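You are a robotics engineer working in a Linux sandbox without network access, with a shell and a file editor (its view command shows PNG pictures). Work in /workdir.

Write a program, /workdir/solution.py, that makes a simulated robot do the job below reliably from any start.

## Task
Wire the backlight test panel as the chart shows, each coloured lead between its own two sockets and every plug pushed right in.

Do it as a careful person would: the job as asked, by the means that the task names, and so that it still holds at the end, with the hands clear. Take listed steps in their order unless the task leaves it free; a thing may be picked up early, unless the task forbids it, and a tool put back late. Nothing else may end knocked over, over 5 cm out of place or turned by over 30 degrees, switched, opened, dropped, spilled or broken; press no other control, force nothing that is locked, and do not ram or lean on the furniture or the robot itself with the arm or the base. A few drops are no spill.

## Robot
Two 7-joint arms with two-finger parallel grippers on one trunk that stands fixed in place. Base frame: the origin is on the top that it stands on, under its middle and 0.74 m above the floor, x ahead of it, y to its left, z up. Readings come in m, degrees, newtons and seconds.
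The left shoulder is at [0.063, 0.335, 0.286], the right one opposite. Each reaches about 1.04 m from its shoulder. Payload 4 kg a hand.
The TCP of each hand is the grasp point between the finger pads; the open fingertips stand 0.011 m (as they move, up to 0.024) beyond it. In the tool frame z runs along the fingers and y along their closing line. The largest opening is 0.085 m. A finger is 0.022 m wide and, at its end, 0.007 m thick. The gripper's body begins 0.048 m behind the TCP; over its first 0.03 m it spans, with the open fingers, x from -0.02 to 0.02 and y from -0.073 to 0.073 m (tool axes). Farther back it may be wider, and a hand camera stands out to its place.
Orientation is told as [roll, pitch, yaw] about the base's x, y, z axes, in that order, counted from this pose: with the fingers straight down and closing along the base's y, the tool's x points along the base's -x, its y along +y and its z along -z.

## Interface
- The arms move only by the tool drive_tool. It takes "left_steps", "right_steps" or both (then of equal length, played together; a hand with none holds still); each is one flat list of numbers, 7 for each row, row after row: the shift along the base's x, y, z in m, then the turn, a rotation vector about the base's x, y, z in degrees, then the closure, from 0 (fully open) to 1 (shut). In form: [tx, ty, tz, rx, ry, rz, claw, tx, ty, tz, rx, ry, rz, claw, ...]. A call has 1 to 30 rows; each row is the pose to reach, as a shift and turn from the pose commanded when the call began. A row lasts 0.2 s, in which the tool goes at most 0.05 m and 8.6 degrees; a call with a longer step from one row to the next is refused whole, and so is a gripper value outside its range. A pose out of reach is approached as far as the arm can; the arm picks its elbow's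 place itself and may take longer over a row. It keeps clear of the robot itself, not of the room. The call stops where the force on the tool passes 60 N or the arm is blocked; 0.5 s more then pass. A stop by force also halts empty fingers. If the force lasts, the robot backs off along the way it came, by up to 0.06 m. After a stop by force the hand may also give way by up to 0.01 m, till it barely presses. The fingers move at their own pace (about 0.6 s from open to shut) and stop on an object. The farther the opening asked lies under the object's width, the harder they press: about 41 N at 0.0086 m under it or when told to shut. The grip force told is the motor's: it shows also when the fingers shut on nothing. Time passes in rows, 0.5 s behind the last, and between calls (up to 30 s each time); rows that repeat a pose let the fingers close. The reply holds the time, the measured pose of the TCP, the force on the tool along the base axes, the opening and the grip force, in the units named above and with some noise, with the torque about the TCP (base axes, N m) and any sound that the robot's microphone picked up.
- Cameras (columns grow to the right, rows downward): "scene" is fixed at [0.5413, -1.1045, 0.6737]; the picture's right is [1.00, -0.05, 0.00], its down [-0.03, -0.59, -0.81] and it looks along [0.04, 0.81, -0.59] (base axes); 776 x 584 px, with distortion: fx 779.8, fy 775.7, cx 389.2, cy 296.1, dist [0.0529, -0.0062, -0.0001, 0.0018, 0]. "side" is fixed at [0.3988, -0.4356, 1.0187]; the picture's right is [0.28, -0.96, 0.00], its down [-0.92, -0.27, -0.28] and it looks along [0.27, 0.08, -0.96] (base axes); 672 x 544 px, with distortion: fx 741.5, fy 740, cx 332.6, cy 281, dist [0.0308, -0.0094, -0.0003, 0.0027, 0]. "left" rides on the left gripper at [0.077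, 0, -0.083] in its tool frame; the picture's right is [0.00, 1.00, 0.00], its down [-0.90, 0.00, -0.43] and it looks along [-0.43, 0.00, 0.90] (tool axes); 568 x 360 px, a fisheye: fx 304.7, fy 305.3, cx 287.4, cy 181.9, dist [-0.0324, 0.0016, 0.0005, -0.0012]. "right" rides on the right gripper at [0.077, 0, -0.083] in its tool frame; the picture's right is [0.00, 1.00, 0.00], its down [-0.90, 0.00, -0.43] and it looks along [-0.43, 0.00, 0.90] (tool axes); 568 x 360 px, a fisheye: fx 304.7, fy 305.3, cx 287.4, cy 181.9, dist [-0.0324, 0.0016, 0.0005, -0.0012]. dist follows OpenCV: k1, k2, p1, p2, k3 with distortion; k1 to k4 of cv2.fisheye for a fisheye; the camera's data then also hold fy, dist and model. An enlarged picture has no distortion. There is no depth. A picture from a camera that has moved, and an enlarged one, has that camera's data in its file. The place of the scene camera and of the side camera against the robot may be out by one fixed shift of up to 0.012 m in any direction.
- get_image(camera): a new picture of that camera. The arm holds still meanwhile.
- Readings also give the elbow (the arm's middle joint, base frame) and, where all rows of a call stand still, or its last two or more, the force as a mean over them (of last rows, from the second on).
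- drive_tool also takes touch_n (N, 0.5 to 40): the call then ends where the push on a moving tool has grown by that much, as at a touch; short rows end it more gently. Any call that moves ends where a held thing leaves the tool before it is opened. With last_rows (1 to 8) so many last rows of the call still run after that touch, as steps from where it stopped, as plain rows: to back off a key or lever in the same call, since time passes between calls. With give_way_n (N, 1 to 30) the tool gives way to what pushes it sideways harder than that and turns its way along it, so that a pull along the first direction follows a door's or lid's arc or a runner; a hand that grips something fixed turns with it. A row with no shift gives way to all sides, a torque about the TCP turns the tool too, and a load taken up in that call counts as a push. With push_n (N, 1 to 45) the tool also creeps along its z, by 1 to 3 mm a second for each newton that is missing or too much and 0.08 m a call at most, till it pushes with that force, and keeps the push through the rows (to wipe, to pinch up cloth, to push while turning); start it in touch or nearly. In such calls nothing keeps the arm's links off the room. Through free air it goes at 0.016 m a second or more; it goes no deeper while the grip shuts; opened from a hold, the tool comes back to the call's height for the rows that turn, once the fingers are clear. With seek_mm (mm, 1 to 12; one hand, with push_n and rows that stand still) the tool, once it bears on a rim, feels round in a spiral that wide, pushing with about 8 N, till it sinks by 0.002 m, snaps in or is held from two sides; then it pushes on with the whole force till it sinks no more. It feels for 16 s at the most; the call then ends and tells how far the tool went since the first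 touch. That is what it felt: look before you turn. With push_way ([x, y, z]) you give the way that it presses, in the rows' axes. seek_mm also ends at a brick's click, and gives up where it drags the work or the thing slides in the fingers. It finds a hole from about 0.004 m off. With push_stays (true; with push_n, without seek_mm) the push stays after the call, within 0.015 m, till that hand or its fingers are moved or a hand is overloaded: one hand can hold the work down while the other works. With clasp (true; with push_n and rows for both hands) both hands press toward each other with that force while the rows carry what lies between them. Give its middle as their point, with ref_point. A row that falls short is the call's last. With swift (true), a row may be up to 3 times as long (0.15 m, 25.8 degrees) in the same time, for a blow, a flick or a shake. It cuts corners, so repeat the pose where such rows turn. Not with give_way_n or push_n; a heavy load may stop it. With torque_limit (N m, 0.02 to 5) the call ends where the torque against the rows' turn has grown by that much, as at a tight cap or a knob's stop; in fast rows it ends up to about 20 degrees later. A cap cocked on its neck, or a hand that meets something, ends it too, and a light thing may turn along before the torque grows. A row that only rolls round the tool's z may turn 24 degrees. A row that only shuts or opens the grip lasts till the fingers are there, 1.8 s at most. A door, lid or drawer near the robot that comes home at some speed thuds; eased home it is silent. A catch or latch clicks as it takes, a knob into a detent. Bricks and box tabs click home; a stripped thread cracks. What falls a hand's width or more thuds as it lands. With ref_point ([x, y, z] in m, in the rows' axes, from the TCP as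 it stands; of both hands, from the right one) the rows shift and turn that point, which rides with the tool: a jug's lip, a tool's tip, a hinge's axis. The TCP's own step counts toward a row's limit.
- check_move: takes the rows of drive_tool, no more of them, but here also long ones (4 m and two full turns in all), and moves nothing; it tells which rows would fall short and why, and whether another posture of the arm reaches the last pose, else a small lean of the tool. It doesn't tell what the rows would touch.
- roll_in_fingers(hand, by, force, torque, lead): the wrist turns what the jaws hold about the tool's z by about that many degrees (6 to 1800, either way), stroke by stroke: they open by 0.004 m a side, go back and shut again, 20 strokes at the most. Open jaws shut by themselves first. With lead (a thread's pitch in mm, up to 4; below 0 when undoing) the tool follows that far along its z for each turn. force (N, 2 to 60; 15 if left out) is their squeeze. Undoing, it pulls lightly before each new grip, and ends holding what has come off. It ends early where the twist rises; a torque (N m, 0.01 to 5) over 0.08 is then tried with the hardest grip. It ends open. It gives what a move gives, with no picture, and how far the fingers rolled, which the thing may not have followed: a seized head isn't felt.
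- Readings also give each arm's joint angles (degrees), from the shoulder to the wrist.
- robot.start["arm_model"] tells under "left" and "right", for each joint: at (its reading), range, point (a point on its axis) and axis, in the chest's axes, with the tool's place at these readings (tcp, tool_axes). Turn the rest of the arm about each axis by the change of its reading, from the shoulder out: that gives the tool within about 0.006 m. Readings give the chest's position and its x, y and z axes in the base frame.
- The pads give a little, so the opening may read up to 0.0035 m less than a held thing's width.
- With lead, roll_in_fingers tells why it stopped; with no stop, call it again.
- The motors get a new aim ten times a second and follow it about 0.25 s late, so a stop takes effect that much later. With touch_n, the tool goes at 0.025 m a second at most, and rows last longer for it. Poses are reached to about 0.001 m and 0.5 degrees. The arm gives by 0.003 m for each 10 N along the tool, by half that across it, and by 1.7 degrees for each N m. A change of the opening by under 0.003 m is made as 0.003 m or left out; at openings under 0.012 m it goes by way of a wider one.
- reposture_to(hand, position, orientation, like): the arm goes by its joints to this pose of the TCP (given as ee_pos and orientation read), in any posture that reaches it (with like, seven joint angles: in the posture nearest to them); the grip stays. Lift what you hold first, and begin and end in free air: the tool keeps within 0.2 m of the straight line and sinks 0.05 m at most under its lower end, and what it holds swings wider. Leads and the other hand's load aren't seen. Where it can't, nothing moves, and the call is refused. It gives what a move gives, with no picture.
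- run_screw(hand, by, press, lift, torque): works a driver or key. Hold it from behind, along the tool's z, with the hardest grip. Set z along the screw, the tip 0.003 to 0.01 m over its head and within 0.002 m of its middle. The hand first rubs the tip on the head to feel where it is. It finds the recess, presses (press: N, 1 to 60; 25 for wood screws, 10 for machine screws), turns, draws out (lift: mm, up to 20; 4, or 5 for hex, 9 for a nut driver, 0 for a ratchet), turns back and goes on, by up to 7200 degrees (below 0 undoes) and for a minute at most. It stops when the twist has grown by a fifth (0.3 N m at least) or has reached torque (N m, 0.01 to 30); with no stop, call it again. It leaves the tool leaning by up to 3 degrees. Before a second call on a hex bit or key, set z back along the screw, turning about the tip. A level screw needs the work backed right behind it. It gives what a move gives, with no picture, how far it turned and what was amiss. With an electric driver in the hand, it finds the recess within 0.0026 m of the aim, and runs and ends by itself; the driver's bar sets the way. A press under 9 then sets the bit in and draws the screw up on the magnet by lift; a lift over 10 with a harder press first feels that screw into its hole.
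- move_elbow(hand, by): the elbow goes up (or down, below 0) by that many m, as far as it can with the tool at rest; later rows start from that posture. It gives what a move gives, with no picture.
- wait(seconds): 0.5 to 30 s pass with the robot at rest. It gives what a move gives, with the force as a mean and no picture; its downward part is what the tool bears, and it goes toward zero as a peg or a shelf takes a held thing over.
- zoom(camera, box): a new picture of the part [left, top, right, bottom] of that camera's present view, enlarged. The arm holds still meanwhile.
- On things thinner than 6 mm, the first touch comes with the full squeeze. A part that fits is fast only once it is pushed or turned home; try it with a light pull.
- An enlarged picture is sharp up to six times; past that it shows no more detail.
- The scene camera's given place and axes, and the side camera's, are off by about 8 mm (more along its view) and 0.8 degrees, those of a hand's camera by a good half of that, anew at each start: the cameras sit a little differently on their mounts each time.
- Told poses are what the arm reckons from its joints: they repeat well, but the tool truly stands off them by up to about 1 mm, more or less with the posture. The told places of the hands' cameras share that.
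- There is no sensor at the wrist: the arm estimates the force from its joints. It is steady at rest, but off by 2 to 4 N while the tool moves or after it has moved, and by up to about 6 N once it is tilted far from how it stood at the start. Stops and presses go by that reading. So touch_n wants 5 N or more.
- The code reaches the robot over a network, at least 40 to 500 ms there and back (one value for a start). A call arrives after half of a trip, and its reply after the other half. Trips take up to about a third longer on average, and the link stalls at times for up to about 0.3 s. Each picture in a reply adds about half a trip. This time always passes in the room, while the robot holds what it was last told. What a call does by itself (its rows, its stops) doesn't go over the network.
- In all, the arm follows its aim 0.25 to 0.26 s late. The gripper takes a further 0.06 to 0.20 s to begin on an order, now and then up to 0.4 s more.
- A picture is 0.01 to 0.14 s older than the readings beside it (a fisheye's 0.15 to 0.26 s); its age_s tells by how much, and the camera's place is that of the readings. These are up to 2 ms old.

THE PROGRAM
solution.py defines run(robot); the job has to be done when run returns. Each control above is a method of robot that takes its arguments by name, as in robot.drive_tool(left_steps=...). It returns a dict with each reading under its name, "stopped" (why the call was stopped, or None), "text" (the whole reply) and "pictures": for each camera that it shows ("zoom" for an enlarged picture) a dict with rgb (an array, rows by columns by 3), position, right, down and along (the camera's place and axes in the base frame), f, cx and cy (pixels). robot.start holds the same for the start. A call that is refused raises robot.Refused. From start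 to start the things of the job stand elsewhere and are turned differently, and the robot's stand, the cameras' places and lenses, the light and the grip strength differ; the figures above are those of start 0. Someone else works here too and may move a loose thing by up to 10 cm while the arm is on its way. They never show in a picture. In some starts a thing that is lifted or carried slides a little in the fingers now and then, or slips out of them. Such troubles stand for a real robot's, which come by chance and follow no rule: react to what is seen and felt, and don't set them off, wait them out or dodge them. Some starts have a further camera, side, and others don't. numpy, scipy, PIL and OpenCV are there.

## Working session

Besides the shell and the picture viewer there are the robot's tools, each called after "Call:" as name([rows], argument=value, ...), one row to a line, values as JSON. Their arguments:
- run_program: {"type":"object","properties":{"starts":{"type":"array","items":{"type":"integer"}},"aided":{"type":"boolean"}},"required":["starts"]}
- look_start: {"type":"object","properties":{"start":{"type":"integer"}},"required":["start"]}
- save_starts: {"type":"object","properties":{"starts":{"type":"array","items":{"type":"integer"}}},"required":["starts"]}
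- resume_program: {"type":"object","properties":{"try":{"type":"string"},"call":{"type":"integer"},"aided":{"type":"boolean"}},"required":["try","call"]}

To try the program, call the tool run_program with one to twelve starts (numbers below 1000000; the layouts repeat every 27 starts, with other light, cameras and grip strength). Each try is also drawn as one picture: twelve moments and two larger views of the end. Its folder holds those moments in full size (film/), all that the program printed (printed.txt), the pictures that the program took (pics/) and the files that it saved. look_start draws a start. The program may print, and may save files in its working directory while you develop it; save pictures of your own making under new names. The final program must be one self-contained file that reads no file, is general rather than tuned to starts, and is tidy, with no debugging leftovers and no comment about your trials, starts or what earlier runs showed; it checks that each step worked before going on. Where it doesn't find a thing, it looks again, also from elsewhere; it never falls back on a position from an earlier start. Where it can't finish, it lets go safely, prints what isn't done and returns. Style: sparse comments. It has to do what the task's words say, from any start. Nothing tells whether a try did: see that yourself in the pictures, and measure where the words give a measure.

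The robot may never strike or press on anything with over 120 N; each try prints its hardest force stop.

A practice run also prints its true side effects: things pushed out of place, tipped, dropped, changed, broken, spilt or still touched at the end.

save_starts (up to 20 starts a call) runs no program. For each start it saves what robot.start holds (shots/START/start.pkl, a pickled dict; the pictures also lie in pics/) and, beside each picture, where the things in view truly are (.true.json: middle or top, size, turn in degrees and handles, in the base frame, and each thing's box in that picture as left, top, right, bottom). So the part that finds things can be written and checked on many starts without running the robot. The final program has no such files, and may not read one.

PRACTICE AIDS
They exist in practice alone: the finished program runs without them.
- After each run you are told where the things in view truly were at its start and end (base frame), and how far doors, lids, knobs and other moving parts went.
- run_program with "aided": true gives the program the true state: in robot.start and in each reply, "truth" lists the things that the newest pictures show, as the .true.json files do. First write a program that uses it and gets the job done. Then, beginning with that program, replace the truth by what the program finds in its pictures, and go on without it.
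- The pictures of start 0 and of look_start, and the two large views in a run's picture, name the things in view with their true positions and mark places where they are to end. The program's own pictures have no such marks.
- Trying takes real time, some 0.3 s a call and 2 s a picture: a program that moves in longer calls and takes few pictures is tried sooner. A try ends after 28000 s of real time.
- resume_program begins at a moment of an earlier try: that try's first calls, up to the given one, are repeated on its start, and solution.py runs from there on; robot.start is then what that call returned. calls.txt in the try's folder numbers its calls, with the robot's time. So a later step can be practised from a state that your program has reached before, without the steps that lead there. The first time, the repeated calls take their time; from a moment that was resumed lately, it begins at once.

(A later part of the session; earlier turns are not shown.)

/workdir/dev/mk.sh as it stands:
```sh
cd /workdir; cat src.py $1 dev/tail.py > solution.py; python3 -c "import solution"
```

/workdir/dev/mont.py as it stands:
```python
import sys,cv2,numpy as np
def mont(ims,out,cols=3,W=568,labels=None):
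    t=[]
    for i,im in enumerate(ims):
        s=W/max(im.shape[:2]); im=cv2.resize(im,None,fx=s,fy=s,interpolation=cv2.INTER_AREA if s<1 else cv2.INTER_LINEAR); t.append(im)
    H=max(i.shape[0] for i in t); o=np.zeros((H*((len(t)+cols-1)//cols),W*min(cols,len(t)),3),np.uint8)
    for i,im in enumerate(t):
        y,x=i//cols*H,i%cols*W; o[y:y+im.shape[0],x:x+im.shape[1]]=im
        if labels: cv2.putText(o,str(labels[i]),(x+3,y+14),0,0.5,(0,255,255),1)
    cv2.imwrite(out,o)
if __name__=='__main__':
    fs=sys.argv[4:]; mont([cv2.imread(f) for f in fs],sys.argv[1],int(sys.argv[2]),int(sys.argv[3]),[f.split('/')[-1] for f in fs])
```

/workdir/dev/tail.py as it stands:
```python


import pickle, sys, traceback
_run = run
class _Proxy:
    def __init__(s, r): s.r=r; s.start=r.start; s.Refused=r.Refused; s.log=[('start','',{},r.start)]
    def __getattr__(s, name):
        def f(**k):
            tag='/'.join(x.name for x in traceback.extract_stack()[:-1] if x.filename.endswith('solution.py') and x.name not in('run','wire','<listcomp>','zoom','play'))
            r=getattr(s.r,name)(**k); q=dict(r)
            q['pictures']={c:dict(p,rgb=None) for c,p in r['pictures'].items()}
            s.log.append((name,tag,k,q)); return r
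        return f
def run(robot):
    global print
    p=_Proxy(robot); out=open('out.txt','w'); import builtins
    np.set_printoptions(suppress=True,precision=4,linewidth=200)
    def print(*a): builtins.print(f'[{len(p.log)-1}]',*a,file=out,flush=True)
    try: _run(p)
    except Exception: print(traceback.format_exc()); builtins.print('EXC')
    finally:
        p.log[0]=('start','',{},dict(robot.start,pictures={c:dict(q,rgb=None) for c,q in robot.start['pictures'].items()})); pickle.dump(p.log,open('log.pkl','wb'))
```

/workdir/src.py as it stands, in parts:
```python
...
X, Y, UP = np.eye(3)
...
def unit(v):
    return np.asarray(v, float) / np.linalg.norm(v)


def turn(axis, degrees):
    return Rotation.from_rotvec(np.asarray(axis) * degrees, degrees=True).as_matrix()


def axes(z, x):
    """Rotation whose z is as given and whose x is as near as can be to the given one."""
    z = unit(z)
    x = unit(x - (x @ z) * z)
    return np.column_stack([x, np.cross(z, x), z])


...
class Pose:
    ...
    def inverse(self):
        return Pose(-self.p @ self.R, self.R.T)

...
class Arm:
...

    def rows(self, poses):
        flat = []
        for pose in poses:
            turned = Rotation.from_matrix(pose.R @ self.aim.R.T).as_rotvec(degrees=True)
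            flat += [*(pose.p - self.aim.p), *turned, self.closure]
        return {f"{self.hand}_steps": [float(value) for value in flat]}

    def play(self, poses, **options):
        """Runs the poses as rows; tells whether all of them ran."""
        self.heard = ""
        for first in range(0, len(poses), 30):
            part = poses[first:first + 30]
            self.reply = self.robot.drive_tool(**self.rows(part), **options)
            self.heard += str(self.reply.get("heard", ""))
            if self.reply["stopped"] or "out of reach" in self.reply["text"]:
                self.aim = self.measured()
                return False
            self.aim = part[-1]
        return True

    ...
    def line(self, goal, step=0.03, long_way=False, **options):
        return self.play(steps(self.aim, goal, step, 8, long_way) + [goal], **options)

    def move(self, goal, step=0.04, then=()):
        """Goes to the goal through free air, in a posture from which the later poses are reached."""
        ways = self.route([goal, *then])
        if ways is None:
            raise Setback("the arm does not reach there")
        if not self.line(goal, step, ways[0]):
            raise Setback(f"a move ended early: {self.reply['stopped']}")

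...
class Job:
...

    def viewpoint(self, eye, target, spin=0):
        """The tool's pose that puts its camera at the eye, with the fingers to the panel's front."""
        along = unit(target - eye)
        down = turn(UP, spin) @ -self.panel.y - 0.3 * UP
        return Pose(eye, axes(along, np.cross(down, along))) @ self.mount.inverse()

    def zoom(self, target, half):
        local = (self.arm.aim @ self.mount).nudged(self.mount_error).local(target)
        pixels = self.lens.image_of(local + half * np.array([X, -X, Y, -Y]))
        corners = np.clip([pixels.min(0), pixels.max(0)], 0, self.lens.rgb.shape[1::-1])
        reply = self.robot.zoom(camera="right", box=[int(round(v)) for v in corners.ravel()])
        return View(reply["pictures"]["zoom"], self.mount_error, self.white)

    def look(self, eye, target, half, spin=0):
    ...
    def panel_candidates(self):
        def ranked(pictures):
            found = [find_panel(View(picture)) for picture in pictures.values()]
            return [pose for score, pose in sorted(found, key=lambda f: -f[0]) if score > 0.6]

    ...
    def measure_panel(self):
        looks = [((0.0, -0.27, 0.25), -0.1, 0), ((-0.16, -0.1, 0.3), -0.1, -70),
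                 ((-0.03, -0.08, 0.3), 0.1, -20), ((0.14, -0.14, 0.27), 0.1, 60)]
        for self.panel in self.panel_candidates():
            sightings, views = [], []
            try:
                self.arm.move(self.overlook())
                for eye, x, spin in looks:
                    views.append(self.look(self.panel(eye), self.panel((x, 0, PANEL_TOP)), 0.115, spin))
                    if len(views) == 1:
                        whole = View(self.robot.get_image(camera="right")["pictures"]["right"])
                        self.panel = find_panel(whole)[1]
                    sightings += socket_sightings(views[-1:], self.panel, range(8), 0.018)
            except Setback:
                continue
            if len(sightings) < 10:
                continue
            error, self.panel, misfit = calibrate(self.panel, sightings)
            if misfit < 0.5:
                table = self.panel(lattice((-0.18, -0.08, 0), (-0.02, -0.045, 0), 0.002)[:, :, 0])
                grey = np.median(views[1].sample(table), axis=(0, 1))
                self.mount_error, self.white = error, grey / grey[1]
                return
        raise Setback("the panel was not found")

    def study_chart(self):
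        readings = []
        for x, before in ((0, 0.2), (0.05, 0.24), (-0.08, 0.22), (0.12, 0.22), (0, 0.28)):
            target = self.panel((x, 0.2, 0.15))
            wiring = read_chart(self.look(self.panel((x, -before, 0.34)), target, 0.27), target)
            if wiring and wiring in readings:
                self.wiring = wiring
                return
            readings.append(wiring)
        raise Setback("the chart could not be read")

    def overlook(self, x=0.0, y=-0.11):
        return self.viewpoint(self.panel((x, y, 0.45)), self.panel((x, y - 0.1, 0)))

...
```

```bash
cd /workdir; sed -i 's/if score > 0.6\]/if score > 0.68]/' src.py; sh dev/mk.sh; cat > dev/lib.py <<'E'
import sys,pickle,glob,cv2,numpy as np; sys.path[:0]=['/workdir','/workdir/dev']
from mont import mont
np.set_printoptions(suppress=True,precision=4,linewidth=200)
def rundir(r): return sorted(glob.glob(f'/workdir/runs/*{r}'))[-1] if r!='-' else sorted(glob.glob('/workdir/runs/*'))[-1]
def load(r): return pickle.load(open(rundir(r)+'/log.pkl','rb'))
def img(r,i): return cv2.imread(glob.glob(rundir(r)+f'/pics/{i:03d}_*.png')[0])
def pic(r,L,i): return dict(list(L[i][3]['pictures'].values())[0],rgb=img(r,i)[:,:,::-1])
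E
cat > dev/show.py <<'E'
# show.py run cols W tag-or-index...
from lib import *
r=sys.argv[1]; L=load(r); tags=sys.argv[4:]
S=[(i,t) for i,(n,t,k,q) in enumerate(L) if i and q['pictures'] and any(x==str(i) or (not x.isdigit() and x in t) for x in tags)]
mont([img(r,i) for i,t in S],'/workdir/out/a.jpg',int(sys.argv[2]),int(sys.argv[3]),[f'{i} {t.split("/")[-1]}' for i,t in S])
E
```

```text
(no output)
```

Call:
run_program(starts=[0], aided=true)

```text
start 0: the program ran to its end; ended at 68 s after 60 calls; force stops 0; side effects: none; picture: runs/008_start0/film.png
truly, at the start (base frame, m): red patch lead middle [0.633, -0.456, 0.003]; red banana plug middle [0.506, -0.33, 0.006], turned 121.0 degrees; red banana plug middle [0.759, -0.582, 0.006], turned 126.0 degrees; yellow patch lead middle [0.651, -0.374, 0.003]; yellow banana plug middle [0.521, -0.252, 0.006], turned 155.0 degrees; yellow banana plug middle [0.781, -0.496, 0.006], turned 162.0 degrees; green patch lead middle [0.516, -0.398, 0.003]; green banana plug middle [0.402, -0.261, 0.006], turned 116.0 degrees; green banana plug middle [0.63, -0.536, 0.006], turned 111.0 degrees; blue patch lead middle [0.57, -0.362, 0.003]; blue banana plug middle [0.44, -0.24, 0.006], turned 161.0 degrees; blue banana plug middle [0.7, -0.484, 0.006], turned 169.0 degrees; wiring chart middle [0.857, -0.166, 0.133], turned -46.0 degrees; backlight test panel middle [0.726, -0.301, 0.028], turned -46.0 degrees
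truly, at the end (base frame, m): red patch lead middle [0.633, -0.456, 0.003]; red banana plug middle [0.506, -0.33, 0.006], turned 121.0 degrees; red banana plug middle [0.759, -0.582, 0.006], turned 126.0 degrees; yellow patch lead middle [0.651, -0.374, 0.003]; yellow banana plug middle [0.521, -0.252, 0.006], turned 155.0 degrees; yellow banana plug middle [0.781, -0.496, 0.006], turned 162.0 degrees; green patch lead middle [0.516, -0.398, 0.003]; green banana plug middle [0.402, -0.261, 0.006], turned 116.0 degrees; green banana plug middle [0.63, -0.536, 0.006], turned 111.0 degrees; blue patch lead middle [0.57, -0.362, 0.003]; blue banana plug middle [0.44, -0.24, 0.006], turned 161.0 degrees; blue banana plug middle [0.7, -0.484, 0.006], turned 169.0 degrees; backlight test panel middle [0.726, -0.301, 0.028], turned -46.0 degrees; wiring chart middle [0.857, -0.166, 0.133], turned -46.0 degrees; green lithium cell middle [0.906, -0.654, 0.038], turned -70.0 degrees; green lithium cell middle [0.937, -0.623, 0.038], turned -33.0 degrees
EXC
```

```bash
cd /workdir; R=$(ls -d runs/* | tail -1); cat $R/out.txt | cut -c1-220
```

```text
[60] Traceback (most recent call last):
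  File "solution.py", line 869, in run
    try: _run(p)
         ~~~~^^^
  File "solution.py", line 850, in run
    Job(robot).wire()
    ~~~~~~~~~~~~~~~^^
  File "solution.py", line 831, in wire
    self.measure_panel()
    ~~~~~~~~~~~~~~~~~~^^
  File "solution.py", line 586, in measure_panel
    for self.panel in self.panel_candidates():
                      ~~~~~~~~~~~~~~~~~~~~~^^
  File "solution.py", line 579, in panel_candidates
    self.arm.move(Pose(place, turn(UP, bearing + 60) @ FINGERS_DOWN))
    ~~~~~~~~~~~~~^^^^^^^^^^^^^^^^^^^^^^^^^^^^^^^^^^^^^^^^^^^^^^^^^^^^
  File "solution.py", line 516, in move
    raise Setback("the arm does not reach there")
<run_path>.Setback: the arm does not reach there
```

```bash
cd /workdir/dev; cat > calls.py <<'E'
from lib import *
L=load(sys.argv[1])
for i in range(int(sys.argv[2]),min(len(L),int(sys.argv[3])+1)):
    n,t,k,q=L[i]; h='left' if 'left_steps' in k else 'right'
    x=[l[:150] for l in q['text'].split('\n') if not l.startswith(('left_','chest','t:','right_','taken')) and 'joints allow' not in l and 'of its own' not in l]
    print(i,n[:5],t[-30:],len(k.get(h+'_steps',[]))//7 or '',*([np.round(q[h+'_ee_pos'],3),np.round(q[h+'_joint angles']).astype(int),np.round(q[h+'_contact_force']).astype(int),q[h+'_opening']] if h+'_ee_pos' in q else []),*x)
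E
python3 calls.py - 1 24; python3 show.py - 4 400 $(python3 calls.py - 1 18 | grep zoom | cut -d' ' -f1)
```

```text
1 check move/route 1 every row is in reach
2 drive move/line 10 [0.392 0.285 0.386] [ -4   3 -12  89   0  88 152] [0 0 0] 0.0853
3 check measure_panel/move/route 4 right hand would fall short: row 3, 4 (row 3: joint 6, 7 at its end (1 is at the shoulder); short by 0.054 m and 31.0 degrees; another posture of the 
4 check measure_panel/move/route 7 right hand would fall short: row 6, 7 (row 6: joint 6, 7 at its end (1 is at the shoulder); short by 0.013 m and 114.0 degrees; another posture of the
5 check measure_panel/move/route 4 right hand would fall short: row 3, 4 (row 3: joint 6, 7 at its end (1 is at the shoulder); short by 0.056 m and 31.0 degrees; another posture of the 
6 check measure_panel/move/route 7 right hand would fall short: row 6, 7 (row 6: joint 6, 7 at its end (1 is at the shoulder); short by 0.013 m and 115.0 degrees; another posture of the
7 check measure_panel/move/route 4 right hand would fall short: row 3, 4 (row 3: joint 6, 7 at its end (1 is at the shoulder); short by 0.055 m and 32.0 degrees; another posture of the 
8 check measure_panel/move/route 7 right hand would fall short: row 6, 7 (row 6: joint 6, 7 at its end (1 is at the shoulder); short by 0.013 m and 114.0 degrees; another posture of the
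9 check el/panel_candidates/move/route 2 every row is in reach
10 drive nel/panel_candidates/move/line 9 [ 0.558 -0.335  0.42 ] [   3   27    8   50   -4  103 -117] [-2  0  0] 0.0853
11 get_i measure_panel/panel_candidates 
12 check measure_panel/move/route 5 every row is in reach
13 drive measure_panel/move/line 22 [ 0.577 -0.435  0.352] [-33  27 -26  67   1  81  53] [ 0 -1  1] 0.0853
14 check measure_panel/look/move/route 2 every row is in reach
15 drive measure_panel/look/move/line 10 [ 0.519 -0.438  0.162] [-81  69 -48 105 -42  50 120] [ 0 -4 -1] 0.0853
16 zoom measure_panel/look 
17 get_i measure_panel 
18 check measure_panel/look/move/route 2 every row is in reach
19 drive measure_panel/look/move/line 10 [ 0.535 -0.257  0.191] [-29  64 -94 134 -69 -95  45] [-2 -1 -1] 0.0853
20 zoom measure_panel/look 
21 check measure_panel/look/move/route 2 every row is in reach
22 drive measure_panel/look/move/line 8 [ 0.65  -0.389  0.194] [-60  62 -80 121 -52 -46 117] [ 0 -1 -2] 0.0853
23 zoom measure_panel/look 
24 check measure_panel/look/move/route 3 right hand would fall short: row 3 (row 3: joint 4 at its end (1 is at the shoulder); short by 0.012 m and 6.0 degrees; no clear posture reaches the lTraceback (most recent call last):
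  File "/workdir/dev/show.py", line 5, in <module>
    mont([img(r,i) for i,t in S],'/workdir/out/a.jpg',int(sys.argv[2]),int(sys.argv[3]),[f'{i} {t.split("/")[-1]}' for i,t in S])
          ~~~^^^^^
  File "/workdir/dev/lib.py", line 6, in img
    def img(r,i): return cv2.imread(glob.glob(rundir(r)+f'/pics/{i:03d}_*.png')[0])
                                    ~~~~~~~~~~~~~~~~~~~~~~~~~~~~~~~~~~~~~~~~~~~^^^
IndexError: list index out of range
```

```bash
cd /workdir; cat > dev/ed.py <<'E'
def rep(*pairs,f='/workdir/src.py'):
    s=open(f).read()
    for a,b in zip(pairs[::2],pairs[1::2]):
        assert s.count(a)==1,(s.count(a),a)
        s=s.replace(a,b)
    open(f,'w').write(s)
def fn(name,new,f='/workdir/src.py'):
    "replace whole def by name"
    import ast
    s=open(f).read(); L=s.split('\n'); N=[n for n in ast.walk(ast.parse(s)) if isinstance(n,(ast.FunctionDef,ast.ClassDef)) and n.name==name]
    assert len(N)==1,(name,len(N)); n=N[0]
    L[n.lineno-1:n.end_lineno]=new.strip('\n').split('\n') if new.strip() else []; open(f,'w').write('\n'.join(L))
E
cd dev; python3 - <<'E'
from ed import *
fn('rows','''
    def rows(self, poses):
        flat, last = [], np.zeros(3)
        for pose in poses:
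            turned = Rotation.from_matrix(pose.R @ self.aim.R.T).as_rotvec(degrees=True)
            if np.linalg.norm(turned - last) > 180:
                turned -= 360 * unit(turned + 1e-9)
            flat += [*(pose.p - self.aim.p), *turned, self.closure]
            last = turned
        return {f"{self.hand}_steps": [float(value) for value in flat]}
''')
fn('viewpoint','''
    def viewpoint(self, eye, target, spin=0):
        """The tool's pose that puts its camera at the eye, as steep as the field of view allows."""
        down = turn(UP, spin) @ -self.panel.y

        def camera(along):
            return Pose(eye, axes(along, np.cross(down, along)))

        straight = camera(target - eye)
        steep = straight.R.T @ (0.2 * down - UP)
        aside = np.clip(steep / steep[2], (-0.3, 0, 1), (0.3, 0.3, 1))
        return camera(straight.R @ aside) @ self.mount.inverse()
''')
rep('''range(0, len(poses), 30):
            part = poses[first:first + 30]''','''range(0, len(poses), 18):
            part = poses[first:first + 18]''','step, 8, long_way','step, 7.5, long_way',
'''[((0.0, -0.27, 0.25), -0.1, 0), ((-0.16, -0.1, 0.3), -0.1, -70),
                 ((-0.03, -0.08, 0.3), 0.1, -20), ((0.14, -0.14, 0.27), 0.1, 60)]''','''[((0.0, -0.18, 0.33), 0.1, -170), ((-0.05, -0.24, 0.24), -0.1, -160),
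                 ((0.17, -0.1, 0.29), 0.1, -90), ((-0.12, -0.08, 0.28), -0.1, -20),
                 ((-0.1, -0.1, 0.3), 0.0, 50)]''','''                self.arm.move(self.overlook())
''','','''((0, 0.2), (0.05, 0.24), (-0.08, 0.22), (0.12, 0.22), (0, 0.28))''','''((0, 0.1), (0.04, 0.13), (-0.08, 0.12), (0.12, 0.12), (0, 0.17))''','(x, -before, 0.34)','(x, -before, 0.42)')
E
sh mk.sh; ls ../runs/008_start0/pics | head -20
```

```text
000_left.json
000_left.png
000_right.json
000_right.png
000_scene.json
000_scene.png
000_side.json
000_side.png
012_right.json
012_right.png
018_zoom.json
018_zoom.png
019_right.json
019_right.png
023_zoom.json
023_zoom.png
026_zoom.json
026_zoom.png
029_scene.json
029_scene.png
```

Call:
run_program(starts=[0], aided=true)

```text
start 0: the program ran to its end; ended at 33 s after 33 calls; force stops 0; side effects: none; picture: runs/009_start0/film.png
truly, at the start (base frame, m): red patch lead middle [0.633, -0.456, 0.003]; red banana plug middle [0.506, -0.33, 0.006], turned 121.0 degrees; red banana plug middle [0.759, -0.582, 0.006], turned 126.0 degrees; yellow patch lead middle [0.651, -0.374, 0.003]; yellow banana plug middle [0.521, -0.252, 0.006], turned 155.0 degrees; yellow banana plug middle [0.781, -0.496, 0.006], turned 162.0 degrees; green patch lead middle [0.516, -0.398, 0.003]; green banana plug middle [0.402, -0.261, 0.006], turned 116.0 degrees; green banana plug middle [0.63, -0.536, 0.006], turned 111.0 degrees; blue patch lead middle [0.57, -0.362, 0.003]; blue banana plug middle [0.44, -0.24, 0.006], turned 161.0 degrees; blue banana plug middle [0.7, -0.484, 0.006], turned 169.0 degrees; wiring chart middle [0.857, -0.166, 0.133], turned -46.0 degrees; backlight test panel middle [0.726, -0.301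, 0.028], turned -46.0 degrees
truly, at the end (base frame, m): red patch lead middle [0.633, -0.456, 0.003]; red banana plug middle [0.506, -0.33, 0.006], turned 121.0 degrees; red banana plug middle [0.759, -0.582, 0.006], turned 126.0 degrees; yellow patch lead middle [0.651, -0.374, 0.003]; yellow banana plug middle [0.521, -0.252, 0.006], turned 155.0 degrees; yellow banana plug middle [0.781, -0.496, 0.006], turned 162.0 degrees; green patch lead middle [0.516, -0.398, 0.003]; green banana plug middle [0.402, -0.261, 0.006], turned 116.0 degrees; green banana plug middle [0.63, -0.536, 0.006], turned 111.0 degrees; blue patch lead middle [0.57, -0.362, 0.003]; blue banana plug middle [0.44, -0.24, 0.006], turned 161.0 degrees; blue banana plug middle [0.7, -0.484, 0.006], turned 169.0 degrees; backlight test panel middle [0.726, -0.301, 0.028], turned -46.0 degrees; wiring chart middle [0.857, -0.166, 0.133], turned -46.0 degrees
EXC
```

```bash
cd /workdir; R=$(ls -d runs/* | tail -1); cat $R/out.txt | cut -c1-220
```

```text
[33] Traceback (most recent call last):
  File "solution.py", line 878, in run
    try: _run(p)
         ~~~~^^^
  File "solution.py", line 859, in run
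    Job(robot).wire()
    ~~~~~~~~~~~~~~~^^
  File "solution.py", line 841, in wire
    self.study_chart()
    ~~~~~~~~~~~~~~~~^^
  File "solution.py", line 626, in study_chart
    raise Setback("the chart could not be read")
<run_path>.Setback: the chart could not be read
```

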